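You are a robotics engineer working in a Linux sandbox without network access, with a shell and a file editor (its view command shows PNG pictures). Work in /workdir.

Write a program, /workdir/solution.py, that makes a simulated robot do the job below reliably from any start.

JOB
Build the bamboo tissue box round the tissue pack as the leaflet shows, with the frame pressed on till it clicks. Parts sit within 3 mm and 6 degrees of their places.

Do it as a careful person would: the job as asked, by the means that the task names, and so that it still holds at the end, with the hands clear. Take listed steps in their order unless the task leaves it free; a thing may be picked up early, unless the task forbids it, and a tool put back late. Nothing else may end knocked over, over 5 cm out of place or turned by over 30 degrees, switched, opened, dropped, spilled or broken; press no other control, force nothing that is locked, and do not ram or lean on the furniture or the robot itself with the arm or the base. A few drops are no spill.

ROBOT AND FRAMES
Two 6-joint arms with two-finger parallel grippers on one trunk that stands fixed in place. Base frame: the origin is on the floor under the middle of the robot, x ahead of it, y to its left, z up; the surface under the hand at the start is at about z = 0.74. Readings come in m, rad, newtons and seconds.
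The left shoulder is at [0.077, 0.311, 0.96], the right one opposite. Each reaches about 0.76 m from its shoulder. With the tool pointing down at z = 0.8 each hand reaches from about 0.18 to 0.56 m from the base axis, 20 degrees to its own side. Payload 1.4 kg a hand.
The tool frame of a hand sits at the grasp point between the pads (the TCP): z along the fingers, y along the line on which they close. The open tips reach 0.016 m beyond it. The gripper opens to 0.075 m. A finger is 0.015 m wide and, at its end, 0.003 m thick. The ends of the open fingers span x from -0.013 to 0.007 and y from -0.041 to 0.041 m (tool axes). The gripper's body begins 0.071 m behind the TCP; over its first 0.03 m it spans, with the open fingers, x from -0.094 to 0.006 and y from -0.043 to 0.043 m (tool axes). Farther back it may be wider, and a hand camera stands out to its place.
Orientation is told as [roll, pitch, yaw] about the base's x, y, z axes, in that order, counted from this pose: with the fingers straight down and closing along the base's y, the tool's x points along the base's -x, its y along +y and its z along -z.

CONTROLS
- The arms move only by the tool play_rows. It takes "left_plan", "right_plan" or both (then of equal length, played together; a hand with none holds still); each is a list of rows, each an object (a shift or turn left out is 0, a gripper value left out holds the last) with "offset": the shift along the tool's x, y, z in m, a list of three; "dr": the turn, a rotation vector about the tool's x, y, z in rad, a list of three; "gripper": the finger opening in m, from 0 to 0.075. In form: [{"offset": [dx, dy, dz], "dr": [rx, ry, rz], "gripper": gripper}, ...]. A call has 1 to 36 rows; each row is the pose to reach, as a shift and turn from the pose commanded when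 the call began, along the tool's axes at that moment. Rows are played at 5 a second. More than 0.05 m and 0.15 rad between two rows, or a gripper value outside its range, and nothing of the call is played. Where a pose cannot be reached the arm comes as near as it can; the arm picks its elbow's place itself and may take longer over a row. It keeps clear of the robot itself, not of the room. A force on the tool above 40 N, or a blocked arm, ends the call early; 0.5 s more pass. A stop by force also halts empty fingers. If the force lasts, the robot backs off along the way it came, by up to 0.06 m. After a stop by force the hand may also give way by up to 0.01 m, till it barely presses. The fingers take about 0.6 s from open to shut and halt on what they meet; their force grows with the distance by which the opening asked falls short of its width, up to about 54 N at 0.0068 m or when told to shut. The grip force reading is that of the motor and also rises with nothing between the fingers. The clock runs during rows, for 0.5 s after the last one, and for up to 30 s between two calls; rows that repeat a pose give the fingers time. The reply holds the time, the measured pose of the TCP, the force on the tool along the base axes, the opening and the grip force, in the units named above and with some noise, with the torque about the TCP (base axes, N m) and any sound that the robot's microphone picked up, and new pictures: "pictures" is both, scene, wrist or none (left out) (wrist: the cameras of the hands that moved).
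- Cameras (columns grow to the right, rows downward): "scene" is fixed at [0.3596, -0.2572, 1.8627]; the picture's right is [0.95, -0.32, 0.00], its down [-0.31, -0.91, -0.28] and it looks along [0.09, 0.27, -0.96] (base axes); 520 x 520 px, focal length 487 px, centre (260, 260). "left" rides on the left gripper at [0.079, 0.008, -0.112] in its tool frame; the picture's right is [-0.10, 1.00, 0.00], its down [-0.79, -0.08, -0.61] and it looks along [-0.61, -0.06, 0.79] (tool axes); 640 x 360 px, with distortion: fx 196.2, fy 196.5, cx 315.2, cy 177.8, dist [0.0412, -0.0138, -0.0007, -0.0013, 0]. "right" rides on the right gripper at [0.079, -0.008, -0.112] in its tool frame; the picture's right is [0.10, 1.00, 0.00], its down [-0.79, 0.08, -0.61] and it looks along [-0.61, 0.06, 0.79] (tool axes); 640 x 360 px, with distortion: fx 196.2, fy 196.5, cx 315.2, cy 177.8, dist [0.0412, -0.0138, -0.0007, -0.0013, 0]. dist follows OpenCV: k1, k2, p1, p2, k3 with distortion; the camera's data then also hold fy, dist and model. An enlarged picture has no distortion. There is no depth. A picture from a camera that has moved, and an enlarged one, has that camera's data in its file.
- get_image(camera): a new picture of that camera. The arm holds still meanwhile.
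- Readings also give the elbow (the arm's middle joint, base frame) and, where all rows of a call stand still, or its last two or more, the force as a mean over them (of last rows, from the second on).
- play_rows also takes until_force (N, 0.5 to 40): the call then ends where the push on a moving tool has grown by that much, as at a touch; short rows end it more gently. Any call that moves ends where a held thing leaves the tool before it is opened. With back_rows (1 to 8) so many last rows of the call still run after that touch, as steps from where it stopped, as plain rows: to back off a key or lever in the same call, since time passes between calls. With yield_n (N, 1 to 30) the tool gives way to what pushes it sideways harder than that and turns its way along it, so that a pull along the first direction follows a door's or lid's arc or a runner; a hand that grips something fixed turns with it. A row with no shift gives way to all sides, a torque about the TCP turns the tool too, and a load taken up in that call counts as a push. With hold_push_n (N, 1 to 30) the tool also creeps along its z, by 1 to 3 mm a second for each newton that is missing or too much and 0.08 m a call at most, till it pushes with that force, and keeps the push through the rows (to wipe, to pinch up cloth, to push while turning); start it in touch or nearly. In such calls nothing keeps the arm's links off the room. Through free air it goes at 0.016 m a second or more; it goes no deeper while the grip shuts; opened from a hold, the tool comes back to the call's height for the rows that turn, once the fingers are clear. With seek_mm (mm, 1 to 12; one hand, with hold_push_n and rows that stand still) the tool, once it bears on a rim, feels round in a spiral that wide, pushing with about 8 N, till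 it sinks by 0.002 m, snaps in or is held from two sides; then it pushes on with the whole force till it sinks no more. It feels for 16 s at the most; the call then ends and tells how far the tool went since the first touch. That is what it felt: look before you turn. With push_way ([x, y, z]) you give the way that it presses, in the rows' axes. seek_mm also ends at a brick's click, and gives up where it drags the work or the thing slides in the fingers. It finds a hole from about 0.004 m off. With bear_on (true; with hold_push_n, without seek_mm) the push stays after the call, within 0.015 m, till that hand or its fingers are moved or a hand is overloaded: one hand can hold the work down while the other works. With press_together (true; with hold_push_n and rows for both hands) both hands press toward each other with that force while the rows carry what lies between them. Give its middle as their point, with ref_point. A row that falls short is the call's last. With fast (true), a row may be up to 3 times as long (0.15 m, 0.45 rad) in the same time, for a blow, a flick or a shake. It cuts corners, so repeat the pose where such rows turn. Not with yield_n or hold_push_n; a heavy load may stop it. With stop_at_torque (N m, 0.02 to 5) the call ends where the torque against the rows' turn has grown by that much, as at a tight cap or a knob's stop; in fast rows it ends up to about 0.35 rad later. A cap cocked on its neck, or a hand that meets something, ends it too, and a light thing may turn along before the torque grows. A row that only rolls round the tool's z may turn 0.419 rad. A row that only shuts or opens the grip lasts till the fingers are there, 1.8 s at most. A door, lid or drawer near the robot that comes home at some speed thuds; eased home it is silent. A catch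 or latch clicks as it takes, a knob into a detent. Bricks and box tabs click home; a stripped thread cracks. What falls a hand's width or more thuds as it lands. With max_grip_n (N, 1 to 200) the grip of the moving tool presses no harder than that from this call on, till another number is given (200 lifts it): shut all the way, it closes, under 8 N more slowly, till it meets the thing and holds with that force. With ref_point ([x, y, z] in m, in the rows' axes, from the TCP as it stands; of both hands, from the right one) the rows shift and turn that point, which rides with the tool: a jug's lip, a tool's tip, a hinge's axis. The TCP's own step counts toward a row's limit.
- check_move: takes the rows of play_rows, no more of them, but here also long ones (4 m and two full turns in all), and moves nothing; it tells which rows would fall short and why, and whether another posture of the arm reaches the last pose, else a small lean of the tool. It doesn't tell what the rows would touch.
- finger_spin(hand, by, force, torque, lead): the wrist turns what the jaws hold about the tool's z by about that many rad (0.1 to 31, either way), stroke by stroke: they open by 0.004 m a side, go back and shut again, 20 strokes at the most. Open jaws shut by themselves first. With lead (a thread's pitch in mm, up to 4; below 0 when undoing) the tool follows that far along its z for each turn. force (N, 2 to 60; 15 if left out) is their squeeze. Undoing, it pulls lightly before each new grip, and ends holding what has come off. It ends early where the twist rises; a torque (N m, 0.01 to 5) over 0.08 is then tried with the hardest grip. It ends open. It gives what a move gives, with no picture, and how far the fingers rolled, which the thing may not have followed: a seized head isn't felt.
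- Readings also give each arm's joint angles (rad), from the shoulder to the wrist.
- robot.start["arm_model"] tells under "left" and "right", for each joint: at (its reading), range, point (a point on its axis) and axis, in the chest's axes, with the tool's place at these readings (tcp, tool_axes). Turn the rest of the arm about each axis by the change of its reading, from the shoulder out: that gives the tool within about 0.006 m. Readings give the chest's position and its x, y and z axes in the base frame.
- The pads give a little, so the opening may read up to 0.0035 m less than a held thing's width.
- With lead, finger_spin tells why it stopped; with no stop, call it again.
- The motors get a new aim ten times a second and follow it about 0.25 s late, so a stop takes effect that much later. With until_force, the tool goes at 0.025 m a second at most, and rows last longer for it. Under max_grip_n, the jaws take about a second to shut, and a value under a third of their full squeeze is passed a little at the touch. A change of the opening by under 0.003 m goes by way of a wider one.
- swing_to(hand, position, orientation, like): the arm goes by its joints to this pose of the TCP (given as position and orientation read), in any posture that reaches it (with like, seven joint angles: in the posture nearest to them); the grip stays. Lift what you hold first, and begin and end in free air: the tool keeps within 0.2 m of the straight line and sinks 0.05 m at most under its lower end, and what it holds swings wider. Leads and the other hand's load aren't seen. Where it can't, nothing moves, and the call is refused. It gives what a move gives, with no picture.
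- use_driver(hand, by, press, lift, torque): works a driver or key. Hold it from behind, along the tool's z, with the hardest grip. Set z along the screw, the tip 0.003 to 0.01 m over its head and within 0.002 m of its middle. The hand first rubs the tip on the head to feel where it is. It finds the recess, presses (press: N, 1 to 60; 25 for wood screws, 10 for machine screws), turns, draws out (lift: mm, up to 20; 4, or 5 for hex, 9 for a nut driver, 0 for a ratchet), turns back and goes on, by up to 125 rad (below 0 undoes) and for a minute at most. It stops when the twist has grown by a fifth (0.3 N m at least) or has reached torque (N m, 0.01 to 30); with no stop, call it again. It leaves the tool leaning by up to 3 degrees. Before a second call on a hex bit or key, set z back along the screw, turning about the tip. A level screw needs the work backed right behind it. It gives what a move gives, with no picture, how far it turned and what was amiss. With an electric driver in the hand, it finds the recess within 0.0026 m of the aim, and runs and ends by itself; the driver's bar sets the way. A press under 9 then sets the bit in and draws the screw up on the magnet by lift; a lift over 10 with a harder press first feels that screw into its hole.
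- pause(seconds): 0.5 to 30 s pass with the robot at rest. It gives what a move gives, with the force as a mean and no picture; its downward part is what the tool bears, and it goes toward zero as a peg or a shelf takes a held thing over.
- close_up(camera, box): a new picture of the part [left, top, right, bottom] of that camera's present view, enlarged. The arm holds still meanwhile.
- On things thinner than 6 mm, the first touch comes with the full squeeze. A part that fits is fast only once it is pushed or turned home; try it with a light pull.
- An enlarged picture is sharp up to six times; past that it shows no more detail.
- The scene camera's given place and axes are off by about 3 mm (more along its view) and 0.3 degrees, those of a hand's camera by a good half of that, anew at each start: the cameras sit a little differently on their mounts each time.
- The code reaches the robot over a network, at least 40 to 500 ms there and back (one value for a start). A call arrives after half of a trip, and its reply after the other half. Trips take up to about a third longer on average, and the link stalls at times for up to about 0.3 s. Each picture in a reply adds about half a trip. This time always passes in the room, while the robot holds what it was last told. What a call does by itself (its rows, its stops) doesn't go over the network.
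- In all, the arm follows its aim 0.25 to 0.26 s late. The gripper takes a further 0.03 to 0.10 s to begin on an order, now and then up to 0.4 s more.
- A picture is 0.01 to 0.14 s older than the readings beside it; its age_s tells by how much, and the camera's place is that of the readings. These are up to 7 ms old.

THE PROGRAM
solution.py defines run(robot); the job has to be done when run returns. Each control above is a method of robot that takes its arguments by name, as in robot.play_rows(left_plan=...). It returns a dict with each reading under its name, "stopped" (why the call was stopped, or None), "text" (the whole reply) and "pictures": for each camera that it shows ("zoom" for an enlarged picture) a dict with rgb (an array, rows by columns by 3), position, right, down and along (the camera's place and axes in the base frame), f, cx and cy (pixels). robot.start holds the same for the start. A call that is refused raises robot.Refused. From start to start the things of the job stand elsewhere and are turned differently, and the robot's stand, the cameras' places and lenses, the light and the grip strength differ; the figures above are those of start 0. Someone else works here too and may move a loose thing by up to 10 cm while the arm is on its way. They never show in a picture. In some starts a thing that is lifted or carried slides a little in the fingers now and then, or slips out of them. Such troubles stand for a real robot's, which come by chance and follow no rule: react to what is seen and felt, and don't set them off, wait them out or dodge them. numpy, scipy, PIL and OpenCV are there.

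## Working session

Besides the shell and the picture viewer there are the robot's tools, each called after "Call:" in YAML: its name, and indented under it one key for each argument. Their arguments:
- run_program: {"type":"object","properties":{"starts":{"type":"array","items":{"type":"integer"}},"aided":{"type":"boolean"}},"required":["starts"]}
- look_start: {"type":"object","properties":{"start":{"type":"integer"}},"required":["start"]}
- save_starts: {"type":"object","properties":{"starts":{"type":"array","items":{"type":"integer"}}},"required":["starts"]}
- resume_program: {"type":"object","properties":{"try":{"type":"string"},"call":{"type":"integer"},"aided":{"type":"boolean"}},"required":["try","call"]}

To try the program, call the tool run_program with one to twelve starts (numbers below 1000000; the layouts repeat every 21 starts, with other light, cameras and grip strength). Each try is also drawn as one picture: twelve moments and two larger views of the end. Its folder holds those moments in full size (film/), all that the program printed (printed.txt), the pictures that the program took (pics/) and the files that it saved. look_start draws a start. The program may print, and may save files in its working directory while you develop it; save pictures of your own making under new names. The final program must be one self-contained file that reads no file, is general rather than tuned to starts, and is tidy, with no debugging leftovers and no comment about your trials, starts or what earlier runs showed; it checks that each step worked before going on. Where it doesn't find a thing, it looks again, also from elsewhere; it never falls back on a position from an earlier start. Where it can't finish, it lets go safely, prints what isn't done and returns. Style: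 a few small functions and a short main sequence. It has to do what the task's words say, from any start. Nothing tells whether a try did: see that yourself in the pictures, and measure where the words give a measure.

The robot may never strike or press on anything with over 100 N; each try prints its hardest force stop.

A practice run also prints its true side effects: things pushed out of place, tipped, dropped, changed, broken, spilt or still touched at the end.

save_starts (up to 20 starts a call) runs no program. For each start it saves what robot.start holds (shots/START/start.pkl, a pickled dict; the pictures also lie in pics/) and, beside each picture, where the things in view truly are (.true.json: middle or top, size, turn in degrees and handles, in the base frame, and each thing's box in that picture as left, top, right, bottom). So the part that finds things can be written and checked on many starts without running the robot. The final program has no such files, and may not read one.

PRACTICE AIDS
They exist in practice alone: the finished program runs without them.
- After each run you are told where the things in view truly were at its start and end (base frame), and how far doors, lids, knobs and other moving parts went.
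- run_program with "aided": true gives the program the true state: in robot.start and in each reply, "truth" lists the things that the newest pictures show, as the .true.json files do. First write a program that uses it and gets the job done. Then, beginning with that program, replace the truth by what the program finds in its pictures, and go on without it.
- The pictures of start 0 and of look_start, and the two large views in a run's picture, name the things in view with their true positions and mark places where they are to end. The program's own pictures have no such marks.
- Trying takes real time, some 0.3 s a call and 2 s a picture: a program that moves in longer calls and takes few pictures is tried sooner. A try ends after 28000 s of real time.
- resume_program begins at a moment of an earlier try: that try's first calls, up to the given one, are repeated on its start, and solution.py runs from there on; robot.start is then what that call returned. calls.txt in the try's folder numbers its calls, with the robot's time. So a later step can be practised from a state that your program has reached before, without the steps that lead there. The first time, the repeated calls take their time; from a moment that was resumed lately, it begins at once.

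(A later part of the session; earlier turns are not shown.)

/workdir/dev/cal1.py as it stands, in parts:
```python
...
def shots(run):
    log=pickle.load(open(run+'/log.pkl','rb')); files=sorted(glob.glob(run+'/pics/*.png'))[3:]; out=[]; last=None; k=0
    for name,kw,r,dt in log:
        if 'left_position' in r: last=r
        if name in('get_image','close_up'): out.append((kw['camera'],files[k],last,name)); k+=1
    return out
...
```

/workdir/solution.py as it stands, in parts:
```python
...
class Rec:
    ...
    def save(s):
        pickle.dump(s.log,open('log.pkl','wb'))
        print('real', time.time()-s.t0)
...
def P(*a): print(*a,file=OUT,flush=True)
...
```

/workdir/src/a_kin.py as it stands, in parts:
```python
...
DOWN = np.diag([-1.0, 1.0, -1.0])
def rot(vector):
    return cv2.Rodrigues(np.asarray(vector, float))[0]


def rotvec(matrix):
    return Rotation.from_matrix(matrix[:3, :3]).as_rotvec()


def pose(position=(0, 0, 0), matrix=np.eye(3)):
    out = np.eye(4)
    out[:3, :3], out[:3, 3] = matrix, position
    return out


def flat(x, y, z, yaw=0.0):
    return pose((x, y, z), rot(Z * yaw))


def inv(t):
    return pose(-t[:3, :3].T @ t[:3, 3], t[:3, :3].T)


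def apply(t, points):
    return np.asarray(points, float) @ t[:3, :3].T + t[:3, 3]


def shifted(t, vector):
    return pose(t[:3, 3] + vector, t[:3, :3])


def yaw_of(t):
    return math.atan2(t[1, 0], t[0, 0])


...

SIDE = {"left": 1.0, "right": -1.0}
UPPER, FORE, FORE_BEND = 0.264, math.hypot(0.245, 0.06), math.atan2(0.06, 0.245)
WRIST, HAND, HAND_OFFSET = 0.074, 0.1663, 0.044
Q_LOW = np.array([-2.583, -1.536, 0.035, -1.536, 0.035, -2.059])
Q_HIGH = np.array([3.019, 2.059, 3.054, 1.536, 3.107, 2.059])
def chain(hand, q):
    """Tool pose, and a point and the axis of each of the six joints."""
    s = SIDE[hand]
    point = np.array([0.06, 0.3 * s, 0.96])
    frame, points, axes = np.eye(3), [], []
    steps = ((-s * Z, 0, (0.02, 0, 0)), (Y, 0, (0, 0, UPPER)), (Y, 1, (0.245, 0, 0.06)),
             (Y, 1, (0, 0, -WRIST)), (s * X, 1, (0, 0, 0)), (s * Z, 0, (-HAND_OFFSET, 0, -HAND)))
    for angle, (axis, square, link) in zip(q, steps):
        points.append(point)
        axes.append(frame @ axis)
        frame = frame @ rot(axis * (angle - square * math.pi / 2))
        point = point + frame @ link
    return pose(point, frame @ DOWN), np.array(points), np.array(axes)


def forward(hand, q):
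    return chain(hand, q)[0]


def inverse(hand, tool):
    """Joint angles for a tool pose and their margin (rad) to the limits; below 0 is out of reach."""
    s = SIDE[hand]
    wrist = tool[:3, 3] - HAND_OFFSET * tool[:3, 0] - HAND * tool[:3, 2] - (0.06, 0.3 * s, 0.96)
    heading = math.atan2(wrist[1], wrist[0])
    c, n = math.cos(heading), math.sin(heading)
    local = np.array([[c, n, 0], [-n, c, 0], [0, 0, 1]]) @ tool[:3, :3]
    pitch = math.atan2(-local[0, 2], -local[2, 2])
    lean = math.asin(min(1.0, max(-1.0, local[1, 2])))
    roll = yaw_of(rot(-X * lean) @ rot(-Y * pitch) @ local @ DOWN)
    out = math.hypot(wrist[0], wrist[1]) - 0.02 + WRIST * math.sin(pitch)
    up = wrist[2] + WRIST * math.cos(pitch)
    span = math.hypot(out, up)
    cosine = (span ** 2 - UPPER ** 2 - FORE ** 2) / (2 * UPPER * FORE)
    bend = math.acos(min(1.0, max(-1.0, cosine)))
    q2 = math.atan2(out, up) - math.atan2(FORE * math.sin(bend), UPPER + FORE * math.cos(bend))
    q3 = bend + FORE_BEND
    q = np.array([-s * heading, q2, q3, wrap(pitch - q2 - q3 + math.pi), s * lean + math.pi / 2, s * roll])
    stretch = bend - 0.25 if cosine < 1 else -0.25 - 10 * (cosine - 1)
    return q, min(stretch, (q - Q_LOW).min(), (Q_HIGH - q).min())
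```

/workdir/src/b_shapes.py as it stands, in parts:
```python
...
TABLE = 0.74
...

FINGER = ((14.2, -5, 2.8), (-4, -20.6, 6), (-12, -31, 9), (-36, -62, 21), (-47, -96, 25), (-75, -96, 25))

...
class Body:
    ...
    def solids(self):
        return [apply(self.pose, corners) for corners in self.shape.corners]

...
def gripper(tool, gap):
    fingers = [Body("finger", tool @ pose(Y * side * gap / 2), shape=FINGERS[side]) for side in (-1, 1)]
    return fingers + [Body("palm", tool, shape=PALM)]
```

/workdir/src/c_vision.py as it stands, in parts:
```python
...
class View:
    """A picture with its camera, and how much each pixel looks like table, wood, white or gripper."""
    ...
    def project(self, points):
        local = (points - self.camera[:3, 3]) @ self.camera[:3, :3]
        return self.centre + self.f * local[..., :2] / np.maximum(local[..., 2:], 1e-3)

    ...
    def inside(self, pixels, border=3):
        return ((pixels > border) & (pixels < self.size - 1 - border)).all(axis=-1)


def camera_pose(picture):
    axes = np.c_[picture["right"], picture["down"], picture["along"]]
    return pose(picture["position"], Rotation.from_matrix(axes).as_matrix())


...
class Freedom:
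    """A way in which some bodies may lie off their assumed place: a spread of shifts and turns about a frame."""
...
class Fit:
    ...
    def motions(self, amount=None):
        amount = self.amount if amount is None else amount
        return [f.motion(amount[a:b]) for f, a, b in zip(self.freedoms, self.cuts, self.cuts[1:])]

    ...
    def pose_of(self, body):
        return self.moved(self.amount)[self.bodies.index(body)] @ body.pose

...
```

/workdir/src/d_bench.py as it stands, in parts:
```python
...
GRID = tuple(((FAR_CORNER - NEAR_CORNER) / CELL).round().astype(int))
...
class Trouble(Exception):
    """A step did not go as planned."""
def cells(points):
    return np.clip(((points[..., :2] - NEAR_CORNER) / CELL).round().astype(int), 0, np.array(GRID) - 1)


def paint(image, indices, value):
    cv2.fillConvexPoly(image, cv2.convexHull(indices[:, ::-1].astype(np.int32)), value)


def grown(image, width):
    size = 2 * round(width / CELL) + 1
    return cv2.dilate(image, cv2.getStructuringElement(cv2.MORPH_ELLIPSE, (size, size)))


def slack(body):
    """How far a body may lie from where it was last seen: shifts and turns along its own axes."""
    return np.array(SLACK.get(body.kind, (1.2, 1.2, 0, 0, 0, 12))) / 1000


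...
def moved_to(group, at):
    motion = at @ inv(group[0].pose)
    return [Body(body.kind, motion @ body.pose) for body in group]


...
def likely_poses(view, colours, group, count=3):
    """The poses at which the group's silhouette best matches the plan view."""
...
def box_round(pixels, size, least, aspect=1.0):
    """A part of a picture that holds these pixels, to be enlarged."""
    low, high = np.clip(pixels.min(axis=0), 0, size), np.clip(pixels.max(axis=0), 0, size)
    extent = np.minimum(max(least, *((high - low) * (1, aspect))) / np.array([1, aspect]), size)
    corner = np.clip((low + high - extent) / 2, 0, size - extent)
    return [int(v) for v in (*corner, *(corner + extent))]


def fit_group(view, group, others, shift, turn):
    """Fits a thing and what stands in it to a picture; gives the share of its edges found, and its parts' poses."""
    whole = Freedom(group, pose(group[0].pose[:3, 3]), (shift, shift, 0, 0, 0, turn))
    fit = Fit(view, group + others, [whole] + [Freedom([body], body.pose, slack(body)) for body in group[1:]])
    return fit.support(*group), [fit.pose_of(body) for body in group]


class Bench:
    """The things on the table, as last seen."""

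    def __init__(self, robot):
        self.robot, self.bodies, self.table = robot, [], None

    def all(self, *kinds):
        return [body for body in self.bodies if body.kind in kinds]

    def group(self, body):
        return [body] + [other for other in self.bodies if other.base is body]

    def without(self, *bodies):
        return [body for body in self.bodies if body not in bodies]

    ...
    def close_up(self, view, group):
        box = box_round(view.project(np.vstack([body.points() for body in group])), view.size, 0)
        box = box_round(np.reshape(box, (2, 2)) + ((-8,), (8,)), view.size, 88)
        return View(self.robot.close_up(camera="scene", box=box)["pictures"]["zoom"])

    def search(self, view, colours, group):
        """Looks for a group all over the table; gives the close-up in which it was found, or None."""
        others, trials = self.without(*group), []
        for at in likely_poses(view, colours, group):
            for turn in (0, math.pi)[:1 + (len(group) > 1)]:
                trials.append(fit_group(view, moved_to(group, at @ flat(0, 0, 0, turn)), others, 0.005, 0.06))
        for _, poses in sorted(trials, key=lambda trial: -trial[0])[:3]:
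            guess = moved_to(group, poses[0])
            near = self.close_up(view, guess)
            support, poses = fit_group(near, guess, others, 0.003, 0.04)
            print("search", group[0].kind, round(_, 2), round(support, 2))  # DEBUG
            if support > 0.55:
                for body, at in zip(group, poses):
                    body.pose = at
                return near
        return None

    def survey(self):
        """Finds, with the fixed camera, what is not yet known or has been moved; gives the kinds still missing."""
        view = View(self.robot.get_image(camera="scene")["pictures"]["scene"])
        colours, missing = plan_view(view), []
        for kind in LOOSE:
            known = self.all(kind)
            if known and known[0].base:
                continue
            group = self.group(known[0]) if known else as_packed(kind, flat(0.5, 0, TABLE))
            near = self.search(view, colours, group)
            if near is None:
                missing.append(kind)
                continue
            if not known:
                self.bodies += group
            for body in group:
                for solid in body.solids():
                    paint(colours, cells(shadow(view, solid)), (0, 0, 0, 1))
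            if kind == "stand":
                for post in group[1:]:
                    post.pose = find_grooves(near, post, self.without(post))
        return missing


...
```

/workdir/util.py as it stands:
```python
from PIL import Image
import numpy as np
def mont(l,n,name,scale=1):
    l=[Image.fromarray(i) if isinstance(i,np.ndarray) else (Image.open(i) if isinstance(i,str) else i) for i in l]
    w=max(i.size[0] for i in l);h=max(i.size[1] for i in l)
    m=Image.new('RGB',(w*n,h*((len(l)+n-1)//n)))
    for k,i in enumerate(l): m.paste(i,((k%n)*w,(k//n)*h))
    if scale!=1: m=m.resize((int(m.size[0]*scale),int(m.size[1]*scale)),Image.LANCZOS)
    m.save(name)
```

```bash
cd /workdir; export OMP_NUM_THREADS=1 OPENBLAS_NUM_THREADS=1; python3 - <<'E'
p='/workdir/src/a_kin.py'; s=open(p).read()
s=s.replace('''def yaw_of(t):''','''def gap_between(t, other):
    """The shift and the turn, along the base's axes, that take the other pose to this one."""
    return np.r_[t[:3, 3] - other[:3, 3], rotvec(t[:3, :3] @ other[:3, :3].T)]


def nudged(t, twist):
    return pose(t[:3, 3] + twist[:3], rot(twist[3:]) @ t[:3, :3])


def between(start, end, pace, turn=0.12):
    """Evenly spaced poses after the start, up to the end."""
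    twist = gap_between(end, start)
    count = max(1, math.ceil(np.linalg.norm(twist[:3]) / pace), math.ceil(np.linalg.norm(twist[3:]) / turn))
    return [nudged(start, twist * (k + 1) / count) for k in range(count)]


def yaw_of(t):''')
s=s.replace('''SIDE = {"left": 1.0, "right": -1.0}
''','''SIDE = {"left": 1.0, "right": -1.0}
SHOULDER = {hand: np.array([0.06, 0.3 * side, 0.96]) for hand, side in SIDE.items()}
''')
s=s.replace('''    point = np.array([0.06, 0.3 * s, 0.96])
    frame, points, axes = np.eye(3), [], []''','''    point, frame, points, axes = SHOULDER[hand], np.eye(3), [], []''')
s=s.replace('''    """Joint angles for a tool pose and their margin (rad) to the limits; below 0 is out of reach."""''','''    """Joint angles for a tool pose, and by how much the arm is then short of its full stretch."""''')
s=s.replace(' - (0.06, 0.3 * s, 0.96)',' - SHOULDER[hand]')
s=s.replace('''    stretch = bend - 0.25 if cosine < 1 else -0.25 - 10 * (cosine - 1)
    return q, min(stretch, (q - Q_LOW).min(), (Q_HIGH - q).min())''','''    return q, UPPER + FORE - span''')
open(p,'w').write(s)

p='/workdir/src/d_bench.py'; s=open(p).read()
a=s.index('        others, trials = self.without'); b=s.index('    def survey')
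s=s[:a]+'''        others, trials = self.without(*group), []
        turns = (0, math.pi) if group[0].kind == "rack" else (0,)
        for at in likely_poses(view, colours, group):
            trials += [fit_group(view, moved_to(group, at @ flat(0, 0, 0, turn)), others, 0.005, 0.06) for turn in turns]
            if max(trial[0] for trial in trials) > 0.8:
                break
        for _, poses in sorted(trials, key=lambda trial: -trial[0])[:2]:
            guess = moved_to(group, poses[0])
            near = self.close_up(view, guess)
            support, poses = fit_group(near, guess, others, 0.003, 0.04)
            print("search", group[0].kind, round(_, 2), round(support, 2))  # DEBUG
            if support > 0.68:
                for body, at in zip(group, poses):
                    body.pose = at
                return near
        return None

'''+s[b:]
s=s.replace('''class Bench:''','''class Relief:
    """The heights of some bodies over the table's grid, with a narrow and with a wide margin round them."""

    def __init__(self, bodies):
        heights = np.full(GRID, TABLE, np.float32)
        for solid in sorted((solid for body in bodies for solid in body.solids()), key=lambda s: s[:, 2].max()):
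            paint(heights, cells(solid), float(solid[:, 2].max()))
        self.narrow, self.wide = grown(heights, 0.002), grown(heights, 0.008) + 0.005

    def clears(self, points, wide=False):
        rows, columns = cells(points).T
        return bool((points[:, 2] > (self.wide if wide else self.narrow)[rows, columns]).all())


class Bench:''')
open(p,'w').write(s)

p='/workdir/src/b_shapes.py'; s=open(p).read()
s+='''

def lattice(low, high, spacing):
    """Points on the faces of a box."""
    axes = [np.linspace(a, b, math.ceil((b - a) / spacing) + 1) for a, b in zip(low, high)]
    points = np.array(list(itertools.product(*axes)))
    return points[((points == low) | (points == high)).any(axis=1)] / 1000


def make_blade():
    heights, backs, thicknesses = np.array(FINGER[::-1]).T
    sections = [(z, np.interp(z, heights, backs), np.interp(z, heights, thicknesses)) for z in np.linspace(-36, TIP * 1000, 9)]
    return np.vstack([lattice((back, 0, z), (6.5, thick, z), 7) for z, back, thick in sections])


BLADE = make_blade()
HOUSING = np.vstack([lattice((-96, -44, -110), (8, 44, -56), 15), lattice((-74, -30, -190), (-14, 30, -125), 15),
                     lattice((-5, -10, -128), (74, 10, -116), 15), lattice((74, -20, -132), (98, 20, -108), 15)])
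LINK = 0.04 * np.array([(0, 0, -1)] + [(0.8 * math.cos(a), 0.8 * math.sin(a), -0.6) for a in np.arange(8) * math.pi / 4])


def blades(gap):
    """Points on the two fingers, in the tool's frame."""
    return np.vstack([(BLADE + Y * gap / 2) * (1, side, 1) for side in (-1, 1)])
'''
s=s.replace('FINGER = ((14.2','TIP = 0.0145\nFINGER = ((14.2')
open(p,'w').write(s)
E
cat > src/e_arm.py <<'E'


# ---------------------------------------------------------------- an arm that learns where its hand truly is

CRUISE = TABLE + 0.125
WIDE_OPEN = 0.075
ERROR_SPREAD = np.r_[[0.04] * 6, [0.008] * 3, 0.006, 0.015, 0.002, [0.002] * 3, [0.008] * 3]
MODEL_NOISE = np.diag([0.0013] * 3 + [0.006] * 3) ** 2
IN_HAND = np.array([0.0015, 0.0004, 0.0015, 0.008, 0.025, 0.008])


def read_pose(reply, hand):
    return pose(reply[hand + "_position"], Rotation.from_euler("xyz", reply[hand + "_orientation"]).as_matrix() @ DOWN)


def tool_at(position, yaw=0.0, tilt=0.0, lean=0.0):
    """A tool pose from fingers-down: tilted about the closing line, leant across it, then turned."""
    return pose(position, rot(Z * yaw) @ rot(X * lean) @ rot(-Y * tilt) @ DOWN)


class Arm:
    """Poses given to an arm are true ones; it converts them with a model of its errors fitted to its pictures."""

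    def __init__(self, robot, bench, hand):
        self.robot, self.bench, self.hand = robot, bench, hand
        self.reading = self.command = read_pose(robot.start, hand)
        self.mount = self.given_mount = inv(self.reading) @ camera_pose(robot.start["pictures"][hand])
        self.lens = robot.start["pictures"][hand]
        self.gap, self.force, self.heard = WIDE_OPEN, np.zeros(3), ""
        self.load, self.grip, self.adrift = None, None, True
        self.shots, self.residue, self.covariance = [], np.zeros(6), np.diag(ERROR_SPREAD ** 2)
        self.set_errors(np.zeros(len(ERROR_SPREAD)))

    # the model: offsets of the joints, of the shoulder and of the tool

    def set_errors(self, errors):
        shoulder = pose(SHOULDER[self.hand])
        self.errors = errors
        self.root = nudged(shoulder, errors[6:12]) @ inv(shoulder)
        self.end = nudged(np.eye(4), errors[12:])

    def model(self, q):
        """The tool's pose at these readings, and how it changes with the errors."""
        tool, points, axes = chain(self.hand, q + self.errors[:6])
        tool = self.root @ tool @ self.end
        points = np.vstack([apply(self.root, points), [SHOULDER[self.hand]] * 3, [tool[:3, 3]] * 3])
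        axes = np.vstack([axes @ self.root[:3, :3].T, np.eye(3), tool[:3, :3].T])
        turns, shifts = np.c_[np.cross(axes, tool[:3, 3] - points), axes], np.c_[axes, 0 * axes]
        return tool, np.vstack([turns[:6], shifts[6:9], turns[6:9], shifts[9:], turns[9:]]).T

    def learn(self, reading, tool, noise):
        q = inverse(self.hand, reading)[0]
        self.shots.append((q, tool, np.linalg.inv(MODEL_NOISE + noise)))
        for _ in range(2):
            information, pull = np.diag(ERROR_SPREAD ** -2.0), -self.errors / ERROR_SPREAD ** 2
            for angles, seen, weight in self.shots:
                expected, rates = self.model(angles)
                information = information + rates.T @ weight @ rates
                pull = pull + rates.T @ weight @ gap_between(seen, expected)
            self.covariance = np.linalg.inv(information)
            self.set_errors(self.errors + self.covariance @ pull)
        self.residue = gap_between(tool, self.model(q)[0])

    def true(self, reading):
        return nudged(self.model(inverse(self.hand, reading)[0])[0], self.residue)

    @property
    def tool(self):
        return self.true(self.reading)

    def joints(self, tool):
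        """The readings for a tool pose, and the room left: in rad at the joints' ends, in dm at full stretch."""
        q, spare = inverse(self.hand, inv(self.root) @ nudged(tool, -self.residue) @ inv(self.end))
        q = q - self.errors[:6]
        spare = min(spare, (1 - math.cos(max(0.0, q[2] - FORE_BEND))) * UPPER * FORE / (UPPER + FORE))
        return q, min((q - Q_LOW).min(), (Q_HIGH - q).min(), 10 * (spare - 0.002))

    def room(self, tool):
        return self.joints(tool)[1]

    # free space

    def fits(self, tool, gap, relief):
        """Whether the hand and the forearm keep clear of the things at this pose."""
        if not (relief.clears(apply(tool, blades(gap))) and relief.clears(apply(tool, HOUSING), wide=True)):
            return False
        elbow, wrist, hand = apply(self.root, chain(self.hand, self.joints(tool)[0] + self.errors[:6])[1][2:5])
        spine = np.vstack([np.linspace(wrist, hand, 4), np.linspace(wrist, (wrist + elbow) / 2, 6)])
        return relief.clears((spine[:, None] + LINK).reshape(-1, 3), wide=True)

    def within_reach(self, tool, room=0.03):
        """This pose, drawn toward the shoulder or away from it as far as needed."""
        inward = (SHOULDER[self.hand] - tool[:3, 3]) * (1, 1, 0)
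        inward *= math.copysign(1 / np.linalg.norm(inward), np.linalg.norm(inward) - 0.3)
        return next((t for t in (shifted(tool, inward * d) for d in np.arange(0, 0.2, 0.005)) if self.room(t) > room), None)

    def way_up(self, tool, cargo):
        """Poses that raise the hand, and these points riding with it, above everything on the table."""
        rise = CRUISE - apply(tool, np.vstack([HOUSING, blades(WIDE_OPEN), cargo]))[:, 2].min()
        poses = [tool]
        for _ in range(math.ceil(rise / 0.015)):
            poses.append(self.within_reach(shifted(poses[-1], Z * 0.015), 0.0))
            if poses[-1] is None:
                return None
        return poses

    def cargo(self):
        return apply(self.grip, np.vstack(self.load.shape.corners)) if self.load else np.zeros((0, 3))

    # moving

    def note(self, reply):
        self.reading, self.gap = read_pose(reply, self.hand), reply[self.hand + "_finger_gap"]
        self.force = np.array(reply.get(self.hand + "_mean force", reply[self.hand + "_force"]))
        self.heard += " ".join(line for line in reply["text"].splitlines() if line.startswith("heard"))
        if self.load:
            self.load.pose = self.tool @ self.grip
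        return reply

    def play(self, readings, gap=None, **options):
        """Plays poses as they are read; tells why it stopped, if it did."""
        for first in range(0, len(readings), 36):
            steps = [inv(self.command) @ reading for reading in readings[first:first + 36]]
            rows = [{"offset": step[:3, 3].tolist(), "dr": rotvec(step).tolist()} for step in steps]
            if gap is not None:
                rows[0]["gripper"] = float(gap)
            reply = self.note(self.robot.play_rows(**{self.hand + "_plan": rows}, **options))
            self.command = self.command @ steps[-1]
            if reply["stopped"] or "hold_push_n" in options:
                self.command, self.adrift = self.reading, True
            if reply["stopped"]:
                return reply["stopped"]
        return None

    def follow(self, poses, pace=0.04, rest=0, gap=None, **options):
        readings = [self.command]
        for tool in poses:
            q, room = self.joints(tool)
            if room < -0.02:
                raise Trouble("the way is out of reach")
            readings += between(readings[-1], forward(self.hand, q), pace, 0.14)
        return self.play(readings[1:] + readings[-1:] * rest, gap, **options)

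    def line(self, goal, pace=0.02, **options):
        return self.follow(between(self.true(self.command), goal, pace), **options)

    def set_gap(self, gap, **options):
        self.play([self.command], gap, **options)

    def settle(self, reading):
        """Commands a pose outright, in free air, so that the command is known again."""
        angles = Rotation.from_matrix(reading[:3, :3] @ DOWN).as_euler("xyz")
        self.note(self.robot.swing_to(hand=self.hand, position=reading[:3, 3].tolist(), orientation=angles.tolist()))
        self.command, self.adrift = reading, False

    def travel(self, goal, gap=None):
        """Goes up, across above everything, and down to the goal."""
        cargo = self.cargo()
        up, down = self.way_up(self.true(self.command), cargo), self.way_up(goal, cargo)
        if not (up and down):
            raise Trouble("no way up")
        start, end = self.joints(up[-1])[0], self.joints(down[-1])[0]
        count = math.ceil((np.abs(end - start).max() + np.abs(end - start).sum()) / 0.24)
        across = [nudged(self.model(q)[0], self.residue) for q in np.linspace(start, end, count + 1)[1:-1]]
        across = [(self.way_up(tool, cargo) or [tool])[-1] for tool in across]
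        stopped = self.follow(up[2::2] + up[-1:] + across + down[-1:] + down[-3:0:-2] + [goal, goal], gap=gap)
        if stopped:
            raise Trouble(stopped)
        if self.adrift:
            self.settle(self.command)

    def park(self):
        side = SIDE[self.hand]
        self.travel(tool_at((0.13, 0.56 * side, 0.95), 1.2 * side), gap=None if self.load else WIDE_OPEN)

    # looking

    def picture(self, points, least):
        """An enlarged view of these points, and the tool's reading as it was taken."""
        local = apply(inv(self.tool @ self.mount), points)
        pixels = self.lens["f"] * local[:, :2] / np.maximum(local[:, 2:], 0.02) + (self.lens["cx"], self.lens["cy"])
        box = box_round(np.vstack([pixels - 20, pixels + 20]), np.array([640, 360]), least, 16 / 9)
        picture = self.robot.close_up(camera=self.hand, box=box)["pictures"]["zoom"]
        self.reading = camera_pose(picture) @ inv(self.given_mount)
        return View(picture, self.tool @ self.mount)

    def find_fingers(self):
        """Finds where the camera sits on the hand, from the fingertips in its picture."""
        view = self.picture(apply(self.tool, [(0, -0.045, 0.01), (0, 0.045, 0.01)]), 150)
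        hand = gripper(self.tool, WIDE_OPEN)
        fit = Fit(view, hand, [Freedom(hand, self.tool, (0.002, 0.002, 0.002, 0, 0, 0))])
        print("fingers", self.hand, round(fit.support(*hand), 2), fit.amount * 2)  # DEBUG
        if fit.support(*hand) < 0.8:
            return False
        offset = inv(self.tool) @ fit.motions()[0] @ self.tool
        self.mount = inv(offset) @ self.mount
        self.shots = [(q, seen @ offset, weight) for q, seen, weight in self.shots]
        return True

    def look(self, *focus, loose=None, least=320):
        """Fits the things in view to a picture of the focus; tells whether each of the focus was found."""
        view = self.picture(np.vstack([body.points() for body in focus]), least)
        tool, rates = self.tool, self.model(inverse(self.hand, self.reading)[0])[1]
        things = [body for body in self.bench.bodies if body is not self.load
                  and (body.base or body in focus or view.inside(view.project(body.points()), -30).any())]
        doubt = np.linalg.cholesky(rates @ self.covariance @ rates.T + MODEL_NOISE)
        freedoms = [Freedom(things, pose(tool[:3, 3]), doubt)]
        for body in sorted(things, key=lambda thing: thing.base is not None):
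            freedoms.append(Freedom(self.bench.group(body), body.pose, (loose or {}).get(body, slack(body))))
        held = [self.load] if self.load else []
        for body in held:
            body.pose = tool @ self.grip
            freedoms.append(Freedom(held, tool, (loose or {}).get(body, IN_HAND)))
        fit = Fit(view, things + held + gripper(tool, self.gap), freedoms)
        record(self, fit, focus)  # DEBUG
        if min(fit.support(body) for body in focus) < 0.55:
            return False
        back = inv(fit.motions()[0])
        for body, at in [(body, back @ fit.pose_of(body)) for body in things if fit.support(body.base or body) > 0.45]:
            body.pose = at
        self.learn(self.reading, back @ tool, doubt @ np.linalg.inv(fit.information)[:6, :6] @ doubt.T)
        for body in held:
            self.grip = inv(tool) @ fit.pose_of(body)
            body.pose = self.tool @ self.grip
        return True

    def calibrate(self):
        """Looks at the nearest things in several postures."""
        shoulder, fingers = SHOULDER[self.hand], False
        things = sorted(self.bench.all("stand", "rack", "board", "frame"), key=lambda b: np.linalg.norm(b.pose[:3, 3] - shoulder))
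        postures = ((0, 0, 0), (1.4, 0, 0), (1.2, 0.2, -0.4), (0, 0.4, 0), (-1.4, 0, 0), (0.3, 0, 0), (-0.6, 0.2, 0))
        for k, (roll, tilt, lean) in enumerate(postures):
            thing = things[k % 2]
            way = thing.pose[:3, 3] - shoulder
            tool = tool_at((0, 0, 0), math.atan2(way[1], way[0]) + roll * SIDE[self.hand], tilt, lean * SIDE[self.hand])
            camera = tool @ self.mount
            aim = camera[:3, 3] + camera[:3, 2] * (camera[2, 3] + 0.17) / -camera[2, 2]
            self.travel(self.within_reach(shifted(tool, thing.pose[:3, 3] - aim), 0.15), gap=WIDE_OPEN)
            fingers = fingers or self.find_fingers()
            self.look(thing, least=480)
            if fingers and len(self.shots) >= 5:
                return
        if len(self.shots) < 3:
            raise Trouble(f"the {self.hand} hand's camera does not find the kit")
E
cat > dev/dbg.py <<'E'

import pickle, time, builtins, traceback
from PIL import Image
np.set_printoptions(precision=2,suppress=True,linewidth=200)
OUT=open('out.txt','w'); NLOOK=[0]; T0=time.time()
def print(*a): builtins.print(*a,file=OUT,flush=True)
def drawfit(fit,s=1.5):
    im=cv2.resize(fit.view.rgb,None,fx=s,fy=s,interpolation=cv2.INTER_CUBIC)
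    if len(fit.rest)==0: return im
    for p in fit.pixels(fit.amount*0): cv2.circle(im,tuple(((p+.5)*s-.5).round().astype(int)),0,(255,255,0),-1)
    for p,f in zip(fit.pixels(fit.amount),fit.found):
        cv2.circle(im,tuple((((p+.5)*s-.5)*16).round().astype(int)),14,(0,0,255) if f>.5 else (255,0,0),-1,cv2.LINE_AA,4)
    return im
def mm(t): return np.r_[t[:3]*1000,np.degrees(t[3:])].round(1)
def record(arm,fit,focus):
    NLOOK[0]+=1; Image.fromarray(drawfit(fit)).save(f'look{NLOOK[0]:03d}.jpg',quality=88)
    T=arm.tool; back=inv(fit.motions()[0])
    s=f'  look{NLOOK[0]:03d} {arm.hand[0]} tool {mm(gap_between(back@T,T))}'
    for b in focus: s+=f' | {b.kind} {fit.support(b):.2f}/{fit.seen(b):.0f} {mm(gap_between((np.eye(4) if b is arm.load else back)@fit.pose_of(b),b.pose))}'
    print(s)
class Rec:
    def __init__(s, robot): s.r=robot; s.start=robot.start; s.Refused=robot.Refused; s.n=0; s.truth=None
    def __getattr__(s, name):
        def f(**k):
            s.n+=1; r=getattr(s.r,name)(**k)
            if 'truth' in r: s.truth=r['truth']
            if name in('play_rows','swing_to','pause'):
                h=k.get('hand') or ('left' if 'left_plan' in k else 'right')
                ex=[l for l in r['text'].split('\n') if not l.startswith(('left_','right_','time','chest','left joints','right joints'))]
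                print(f"    #{s.n} t{r['time']} {name[:5]} {h[0]} n{len(k.get(h+'_plan',[]))}",{a:b for a,b in k.items() if a not in('left_plan','right_plan','hand','position','orientation')} or '',r[h+'_position'],'F',r[h+'_force'],'gap',r[h+'_finger_gap'],r[h+'_gripper_force'],ex or '')
            return r
        return f
_run=run
def run(robot):
    try: _run(Rec(robot))
    except BaseException: print(traceback.format_exc()); builtins.print(traceback.format_exc()[-600:])
    print('real',round(time.time()-T0),'cpu',round(time.process_time()))
E
cat > dev/e4.py <<'E'

def touch(arm,T,deep=.004,pace=.001):
    arm.line(shifted(T,Z*.004)); f0=arm.force.copy()
    for d in np.arange(.003,-deep,-.001):
        arm.line(shifted(T,Z*d),rest=2); print('   touch',round(d*1000,1),'at',((arm.tool[:3,3]-T[:3,3])*1000).round(1),(arm.force-f0).round(1))
def tip_at(p,yaw,tilt,lean,gap=0):
    T=tool_at((0,0,0),yaw,tilt,lean); P=apply(T,blades(gap)); low=P[P[:,2]<P[:,2].min()+.0005].mean(0); low[2]=P[:,2].min()
    return shifted(T,np.array(p)-low)
def run(robot):
    bench=Bench(robot); arms=[Arm(robot,bench,h) for h in SIDE]
    for a in arms: a.park()
    print(bench.survey())
    for a in arms: a.calibrate(); print(a.errors*1000); a.park()
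    arm=arms[0]
    T=tip_at((.28,.12,TABLE),-.6,0,0); arm.travel(shifted(T,Z*.03),gap=0); arm.look(bench.all('board')[0],least=480); touch(arm,T)
    for kind,top in(('lid',.014),('pack',.05),('plate',.01)):
        b=bench.all(kind)[0]
        for tilt,lean,roll in((0,.9,1.57),(.7,0,0)):
            arm=min(arms,key=lambda a:np.linalg.norm(b.pose[:3,3]-SHOULDER[a.hand]))
            way=(b.pose[:3,3]-SHOULDER[arm.hand])*(1,1,0); way/=np.linalg.norm(way); hd=math.atan2(way[1],way[0])
            off={'lid':(0,.03),'pack':(0,.012),'plate':(0,.021)}[kind]
            p=min((apply(b.pose,(0,s*off[1],top)) for s in(-1,1)),key=lambda p:p@way)
            C=[tip_at(p,hd+s*roll,tilt,-s*lean) for s in(-1,1)]; rel=Relief(bench.without(b))
            C=[T for T in C if arm.room(T)>.03 and arm.fits(T,0,rel)]
            print(kind,tilt,lean,len(C))
            if not C: continue
            T=C[0]; G=inv(b.pose)@T
            arm.travel(shifted(T,Z*.03),gap=0); arm.look(b); arm.line(shifted(b.pose@G,Z*.008)); arm.look(b); T=b.pose@G; p0=b.pose.copy()
            arm.line(shifted(T,-Z*.003),pace=.003,rest=2); print('pressed',mm(gap_between(arm.tool,T)),arm.force)
            arm.line(shifted(T,-Z*.003-way*.03),pace=.004,rest=2); print('dragged',mm(gap_between(arm.tool,T)),arm.force)
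            arm.line(shifted(arm.tool,Z*.03)); b.pose=shifted(b.pose,-way*.015)
            ok=arm.look(b,loose={b:(.015,.015,0,0,0,.2)},least=480); print('MOVED',kind,tilt,lean,ok,mm(gap_between(b.pose,p0)),'along',-(b.pose[:3,3]-p0[:3,3])@way)
            arm.park()
E
cat > build.sh <<'E'
#!/bin/bash
# usage: build.sh [experiment]
cd /workdir; cat src/[a-y]_*.py ${1:-src/z_run.py} dev/dbg.py > solution.py; python3 -m py_compile solution.py
E
chmod +x build.sh; ./build.sh dev/e4.py
cat > dev/t_arm.py <<'E'
exec(open('dev/lib.py').read())
class R: start=pickle.load(open('shots/0/start.pkl','rb'))
a=Arm(R,None,'left'); a.set_errors(np.random.default_rng(0).normal(size=18)*ERROR_SPREAD)
q=np.array([.3,.5,1.2,.9,1.4,.7]); T,J=a.model(q); print(a.joints(T)); e=a.errors.copy(); Jn=[]
for k in range(18): a.set_errors(e+np.eye(18)[k]*1e-5); Jn.append(gap_between(a.model(q)[0],T)/1e-5)
print(abs(np.array(Jn).T-J).max()); print(len(BLADE),len(HOUSING), R.start['pictures']['left'].keys())
t=time.time(); [a.room(T) for _ in range(1000)]; print(time.time()-t)
E
python3 dev/t_arm.py
```

```text
(array([0.3, 0.5, 1.2, 0.9, 1.4, 0.7]), 0.5299487452944398)
0.010441928594239314
199 380 dict_keys(['position', 'right', 'down', 'along', 'f', 'cx', 'cy', 'fy', 'dist', 'model', 'age_s', 'rgb'])
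0.2354118824005127
```

Call:
run_program:
  starts: [10,6,9]

```text
start 10: the program ran to its end; ended at 48 s after 18 calls; force stops 0; side effects: none; picture: runs/006_start10/film.png
truly, at the start (base frame, m): floor board middle [0.36, 0.062, 0.751], turned -177.0 degrees; grooved post middle [0.37, 0.327, 0.794], turned -65.0 degrees; grooved post middle [0.393, 0.277, 0.794], turned 25.0 degrees; grooved post middle [0.416, 0.227, 0.794], turned 25.0 degrees; grooved post middle [0.439, 0.177, 0.794], turned 115.0 degrees; short panel middle [0.452, -0.095, 0.783], turned -90.0 degrees; short panel middle [0.494, -0.095, 0.783], turned -90.0 degrees; long panel middle [0.536, -0.095, 0.783], turned -90.0 degrees; long panel middle [0.578, -0.095, 0.783], turned -90.0 degrees; tissue pack middle [0.6, 0.29, 0.765], turned -84.0 degrees; press plate middle [0.643, 0.446, 0.745], turned 46.0 degrees; slotted lid middle [0.552, 0.065, 0.747], turned -105.0 degrees; box frame middle [0.486, -0.278, 0.746], turned 83.0 degrees; post stand middle [0.405, 0.252, 0.749], turned -65.0 degrees; panel rack middle [0.515, -0.095, 0.75], turned -90.0 degrees
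truly, at the end (base frame, m): floor board middle [0.36, 0.062, 0.751], turned -177.0 degrees; grooved post middle [0.37, 0.327, 0.794], turned -65.0 degrees; grooved post middle [0.393, 0.277, 0.794], turned 25.0 degrees; grooved post middle [0.416, 0.227, 0.794], turned 25.0 degrees; grooved post middle [0.439, 0.177, 0.794], turned 115.0 degrees; short panel middle [0.452, -0.095, 0.783], turned -90.0 degrees; short panel middle [0.494, -0.095, 0.783], turned -90.0 degrees; long panel middle [0.536, -0.095, 0.783], turned -90.0 degrees; long panel middle [0.578, -0.095, 0.783], turned -90.0 degrees; tissue pack middle [0.6, 0.29, 0.765], turned -84.0 degrees; press plate middle [0.643, 0.446, 0.745], turned 46.0 degrees; slotted lid middle [0.552, 0.065, 0.747], turned -105.0 degrees; box frame middle [0.486, -0.278, 0.746], turned 83.0 degrees; panel rack middle [0.515, -0.095, 0.75], turned -90.0 degrees; post stand middle [0.405, 0.252, 0.749], turned -65.0 degrees
883, in travel
    up, down = self.way_up(self.true(self.command), cargo), self.way_up(goal, cargo)
                                                            ~~~~~~~~~~~^^^^^^^^^^^^^
  File "solution.py", line 823, in way_up
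    rise = CRUISE - apply(tool, np.vstack([HOUSING, blades(WIDE_OPEN), cargo]))[:, 2].min()
                    ~~~~~^^^^^^^^^^^^^^^^^^^^^^^^^^^^^^^^^^^^^^^^^^^^^^^^^^^^^^
  File "solution.py", line 38, in apply
    return np.asarray(points, float) @ t[:3, :3].T + t[:3, 3]
                                       ~^^^^^^^^
TypeError: 'NoneType' object is not subscriptable

start 6: the program ran to its end; ended at 72 s after 31 calls; force stops 0; side effects: none; picture: runs/006_start6/film.png
truly, at the start (base frame, m): floor board middle [0.368, -0.034, 0.751], turned -152.0 degrees; grooved post middle [0.444, 0.27, 0.794], turned -103.0 degrees; grooved post middle [0.431, 0.217, 0.794], turned -13.0 degrees; grooved post middle [0.419, 0.163, 0.794], turned -13.0 degrees; grooved post middle [0.406, 0.11, 0.794], turned 77.0 degrees; short panel middle [0.412, -0.275, 0.783], turned -76.0 degrees; short panel middle [0.453, -0.265, 0.783], turned -76.0 degrees; long panel middle [0.493, -0.255, 0.783], turned -76.0 degrees; long panel middle [0.534, -0.245, 0.783], turned -76.0 degrees; tissue pack middle [0.645, 0.097, 0.765], turned 43.0 degrees; press plate middle [0.604, 0.245, 0.745], turned -12.0 degrees; slotted lid middle [0.623, -0.041, 0.747], turned -22.0 degrees; box frame middle [0.423, -0.499, 0.746], turned -74.0 degrees; panel rack middle [0.473, -0.26, 0.75], turned -76.0 degrees; post stand middle [0.425, 0.19, 0.749], turned -103.0 degrees
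truly, at the end (base frame, m): floor board middle [0.368, -0.034, 0.751], turned -152.0 degrees; grooved post middle [0.444, 0.27, 0.794], turned -103.0 degrees; grooved post middle [0.431, 0.217, 0.794], turned -13.0 degrees; grooved post middle [0.419, 0.163, 0.794], turned -13.0 degrees; grooved post middle [0.406, 0.11, 0.794], turned 77.0 degrees; short panel middle [0.412, -0.275, 0.783], turned -76.0 degrees; short panel middle [0.453, -0.265, 0.783], turned -76.0 degrees; long panel middle [0.493, -0.255, 0.783], turned -76.0 degrees; long panel middle [0.534, -0.245, 0.783], turned -76.0 degrees; tissue pack middle [0.645, 0.097, 0.765], turned 43.0 degrees; press plate middle [0.604, 0.245, 0.745], turned -12.0 degrees; slotted lid middle [0.623, -0.041, 0.747], turned -22.0 degrees; box frame middle [0.423, -0.499, 0.746], turned -74.0 degrees; panel rack middle [0.473, -0.26, 0.75], turned -76.0 degrees; post stand middle [0.425, 0.19, 0.749], turned -103.0 degrees
e 964, in calibrate
    self.look(thing, least=480)
    ~~~~~~~~~^^^^^^^^^^^^^^^^^^
  File "solution.py", line 943, in look
    for body, at in [(body, back @ fit.pose_of(body)) for body in things if fit.support(body.base or body) > 0.45]:
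                                                                            ~~~~~~~~~~~^^^^^^^^^^^^^^^^^^^
  File "solution.py", line 527, in support
    mine = np.isin(self.outline.owner, [self.bodies.index(b) for b in bodies])
                                        ~~~~~~~~~~~~~~~~~^^^
ValueError: <<run_path>.Body object at 0x7f4efbf79c50> is not in list

start 9: the program ran to its end; ended at 51 s after 19 calls; force stops 0; side effects: none; picture: runs/006_start9/film.png
truly, at the start (base frame, m): floor board middle [0.519, 0.055, 0.751], turned -9.0 degrees; grooved post middle [0.39, 0.372, 0.794], turned -108.0 degrees; grooved post middle [0.373, 0.32, 0.794], turned -18.0 degrees; grooved post middle [0.356, 0.268, 0.794], turned -18.0 degrees; grooved post middle [0.339, 0.216, 0.794], turned 72.0 degrees; short panel middle [0.469, -0.148, 0.783], turned -93.0 degrees; short panel middle [0.511, -0.15, 0.783], turned -93.0 degrees; long panel middle [0.553, -0.152, 0.783], turned -93.0 degrees; long panel middle [0.595, -0.154, 0.783], turned -93.0 degrees; tissue pack middle [0.703, 0.236, 0.765], turned -89.0 degrees; press plate middle [0.669, 0.443, 0.745], turned 174.0 degrees; slotted lid middle [0.566, 0.249, 0.747], turned 65.0 degrees; box frame middle [0.486, -0.352, 0.746], turned -141.0 degrees; post stand middle [0.364, 0.294, 0.749], turned -108.0 degrees; panel rack middle [0.532, -0.151, 0.75], turned -93.0 degrees
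truly, at the end (base frame, m): floor board middle [0.519, 0.055, 0.751], turned -9.0 degrees; grooved post middle [0.39, 0.372, 0.794], turned -108.0 degrees; grooved post middle [0.373, 0.32, 0.794], turned -18.0 degrees; grooved post middle [0.356, 0.268, 0.794], turned -18.0 degrees; grooved post middle [0.339, 0.216, 0.794], turned 72.0 degrees; short panel middle [0.469, -0.148, 0.783], turned -93.0 degrees; short panel middle [0.511, -0.15, 0.783], turned -93.0 degrees; long panel middle [0.553, -0.152, 0.783], turned -93.0 degrees; long panel middle [0.595, -0.154, 0.783], turned -93.0 degrees; tissue pack middle [0.703, 0.236, 0.765], turned -89.0 degrees; press plate middle [0.669, 0.443, 0.745], turned 174.0 degrees; slotted lid middle [0.566, 0.249, 0.747], turned 65.0 degrees; box frame middle [0.486, -0.352, 0.746], turned -141.0 degrees; panel rack middle [0.532, -0.151, 0.75], turned -93.0 degrees; post stand middle [0.364, 0.294, 0.749], turned -108.0 degrees
883, in travel
    up, down = self.way_up(self.true(self.command), cargo), self.way_up(goal, cargo)
                                                            ~~~~~~~~~~~^^^^^^^^^^^^^
  File "solution.py", line 823, in way_up
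    rise = CRUISE - apply(tool, np.vstack([HOUSING, blades(WIDE_OPEN), cargo]))[:, 2].min()
                    ~~~~~^^^^^^^^^^^^^^^^^^^^^^^^^^^^^^^^^^^^^^^^^^^^^^^^^^^^^^
  File "solution.py", line 38, in apply
    return np.asarray(points, float) @ t[:3, :3].T + t[:3, 3]
                                       ~^^^^^^^^
TypeError: 'NoneType' object is not subscriptable
```

```bash
cd /workdir; export OMP_NUM_THREADS=1 OPENBLAS_NUM_THREADS=1; cat runs/006_start6/out.txt | cut -c1-220 | head -70; grep -h "search\|grooves\|fingers\|look0" runs/006_start{10,9}/out.txt; python3 -c "
from util import *
import glob
mont([glob.glob(f'runs/006_start{s}/pics/*scene.png')[-1] if 0 else sorted(glob.glob(f'runs/006_start{s}/pics/*scene.png'))[-1] for s in (10,6,9)],3,'pics/m1.png')
mont(sorted(glob.glob('runs/006_start6/look*.jpg'))[:6],2,'pics/m2.png',.8)"
```

```text
    #1 t3.5 play_ l n14  [0.1294, 0.5589, 0.9507] F [-1.0, 0.7, 0.9] gap 0.075 0.0 
    #2 t4.3 swing l n0  [0.1294, 0.5597, 0.95] F [-1.1, -1.3, -0.2] gap 0.075 0.1 
    #3 t8.1 play_ r n16  [0.1307, -0.5594, 0.95] F [-0.3, -0.5, 0.7] gap 0.075 0.0 
    #4 t8.9 swing r n0  [0.1304, -0.5598, 0.95] F [-0.5, 1.3, -0.9] gap 0.075 0.0 
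search frame 0.96 0.96
search lid 0.97 0.91
search stand 0.93 0.88
grooves [0.68 0.75 0.87 0.79]
grooves [0.87 0.93 0.86 0.79]
grooves [0.87 0.93 0.89 0.8 ]
grooves [0.93 0.79 0.73 0.89]
search rack 0.91 0.98
search board 0.91 0.99
search plate 0.95 0.97
search pack 0.86 0.51
['pack']
    #13 t37.5 play_ l n19  [0.2932, 0.2408, 0.9093] F [0.7, -0.3, 0.5] gap 0.075 0.1 
fingers left 0.64 [-1.36 -0.42  1.6 ]
  look001 l tool [-4.1 -4.   2.1  0.8 -1.2  1.3] | stand 0.95/48 [ 0.4  0.9  0.   0.   0.  -0. ]
    #16 t44.8 play_ l n27  [0.2424, -0.0977, 0.9064] F [-0.5, 1.8, -0.4] gap 0.075 0.0 
fingers left 0.96 [-1.34 -0.41  1.57]
  look002 l tool [ 0.5 -3.3 -7.9  0.1 -0.6  0.1] | board 0.96/107 [ 0.3  1.7 -0.   0.  -0.  -0.1]
    #19 t50.8 play_ l n22  [0.2039, 0.0704, 0.9092] F [0.8, -0.3, 0.9] gap 0.075 0.0 
  look003 l tool [-0.1  0.3  1.4 -0.  -0.   0.1] | stand 0.96/50 [ 0.6  0.3 -0.  -0.   0.   0.3]
    #21 t56.2 play_ l n28  [0.1765, 0.1769, 0.91] F [1.1, -0.8, 0.9] gap 0.075 0.1 ["left hand out of reach, approached as far as the arm can: row 19 (row 19: the arm would meet the robot's body; short by 0.004 m and 0.0
  look004 l tool [-0.8  0.5 -0.3  0.1 -0.  -0.2] | board 0.87/76 [ 0.4 -1.1  0.  -0.   0.   0.1]
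    #23 t58.3 play_ l n29  [0.177, 0.1782, 0.9105] F [0.1, 0.0, -0.3] gap 0.075 0.0 ["left hand out of reach, approached as far as the arm can: row 2 (row 2: the arm would meet the robot's body; short by 0.01 m and 0.035
  look005 l tool [-0.3  0.1  0.1 -0.   0.1 -0.1] | stand 0.95/49 [ 0.1  0.1  0.   0.  -0.  -0.1]
[  4.11  14.2   -5.67 -15.97  18.39  26.24  -7.52  -3.21   0.1    1.6  -10.23  -0.01   0.48  -1.02  -0.41   3.69  -1.04  -0.33]
    #25 t60.7 play_ l n25  [0.1163, 0.1628, 0.9047] F [0.1, -0.8, -0.3] gap 0.075 0.1 ["left hand out of reach, approached as far as the arm can: row 4 (row 4: the arm would meet the robot's body; short by 0.013 m and 0.
    #26 t65.6 play_ r n21  [0.2685, -0.141, 0.9103] F [0.2, -1.4, -0.9] gap 0.075 0.1 
fingers right 0.77 [-1.57 -1.2   2.99]
  look006 r tool [-2.1 -8.7  3.2 -1.2  0.7 -1. ] | board 0.95/114 [-0.7  1.9 -0.   0.  -0.  -0.2]
    #29 t71.6 play_ r n22  [0.425, -0.1261, 0.9084] F [-2.2, 0.3, -0.6] gap 0.075 0.0 
fingers right 0.63 [-1.61 -1.21  2.95]
  look007 r tool [ 0.9  3.1 -0.2  0.4 -0.2  0.3] | rack 0.91/96 [-0.   0.9  0.   0.  -0.  -0. ]
Traceback (most recent call last):
  File "solution.py", line 1036, in run
    try: _run(Rec(robot))
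         ~~~~^^^^^^^^^^^^
  File "solution.py", line 981, in run
    for a in arms: a.calibrate(); print(a.errors*1000); a.park()
                   ~~~~~~~~~~~^^
  File "solution.py", line 964, in calibrate
    self.look(thing, least=480)
    ~~~~~~~~~^^^^^^^^^^^^^^^^^^
  File "solution.py", line 943, in look
    for body, at in [(body, back @ fit.pose_of(body)) for body in things if fit.support(body.base or body) > 0.45]:
                                                                            ~~~~~~~~~~~^^^^^^^^^^^^^^^^^^^
  File "solution.py", line 527, in support
    mine = np.isin(self.outline.owner, [self.bodies.index(b) for b in bodies])
                                        ~~~~~~~~~~~~~~~~~^^^
ValueError: <<run_path>.Body object at 0x7f4efbf79c50> is not in list

real 123 cpu 30
search frame 0.95 0.98
search lid 0.97 0.92
search stand 0.93 0.9
grooves [0.65 0.75 0.91 0.77]
grooves [0.8  0.88 0.78 0.71]
grooves [0.86 0.93 0.81 0.73]
grooves [0.93 0.87 0.78 0.83]
search rack 0.89 0.98
search board 0.97 0.92
search plate 0.97 0.79
search pack 0.92 0.63
fingers left 0.66 [-3.69  0.6   0.71]
  look001 l tool [-8.7 -3.7  0.   0.7  0.7  2.9] | stand 0.93/51 [-0.2  0.5  0.   0.   0.  -0.1]
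fingers left 0.73 [-3.66  0.61  0.74]
  look002 l tool [-1.1 -0.3 -5.   0.9 -0.7 -0.1] | board 0.74/114 [0.8 1.7 0.  0.  0.  0. ]
search frame 0.94 0.91
search lid 0.96 0.78
search stand 0.92 0.93
grooves [0.68 0.77 0.87 0.79]
grooves [0.77 0.82 0.77 0.7 ]
grooves [0.85 0.88 0.81 0.75]
grooves [0.91 0.77 0.7  0.85]
search rack 0.48 0.3
search rack 0.47 0.27
search board 0.9 0.99
search plate 0.95 0.96
search pack 0.92 0.69
fingers left 0.63 [-0.13 -0.14  0.67]
  look001 l tool [-6.5  3.5  2.9  1.2 -1.  -0.5] | stand 0.95/53 [ 0.   0.3  0.  -0.  -0.   0.3]
fingers left 0.7 [-0.14 -0.13  0.66]
  look002 l tool [-0.8 -3.  -6.3 -0.8 -0.4  0.2] | board 0.88/97 [ 0.3  0.3  0.   0.   0.  -0.5]
```

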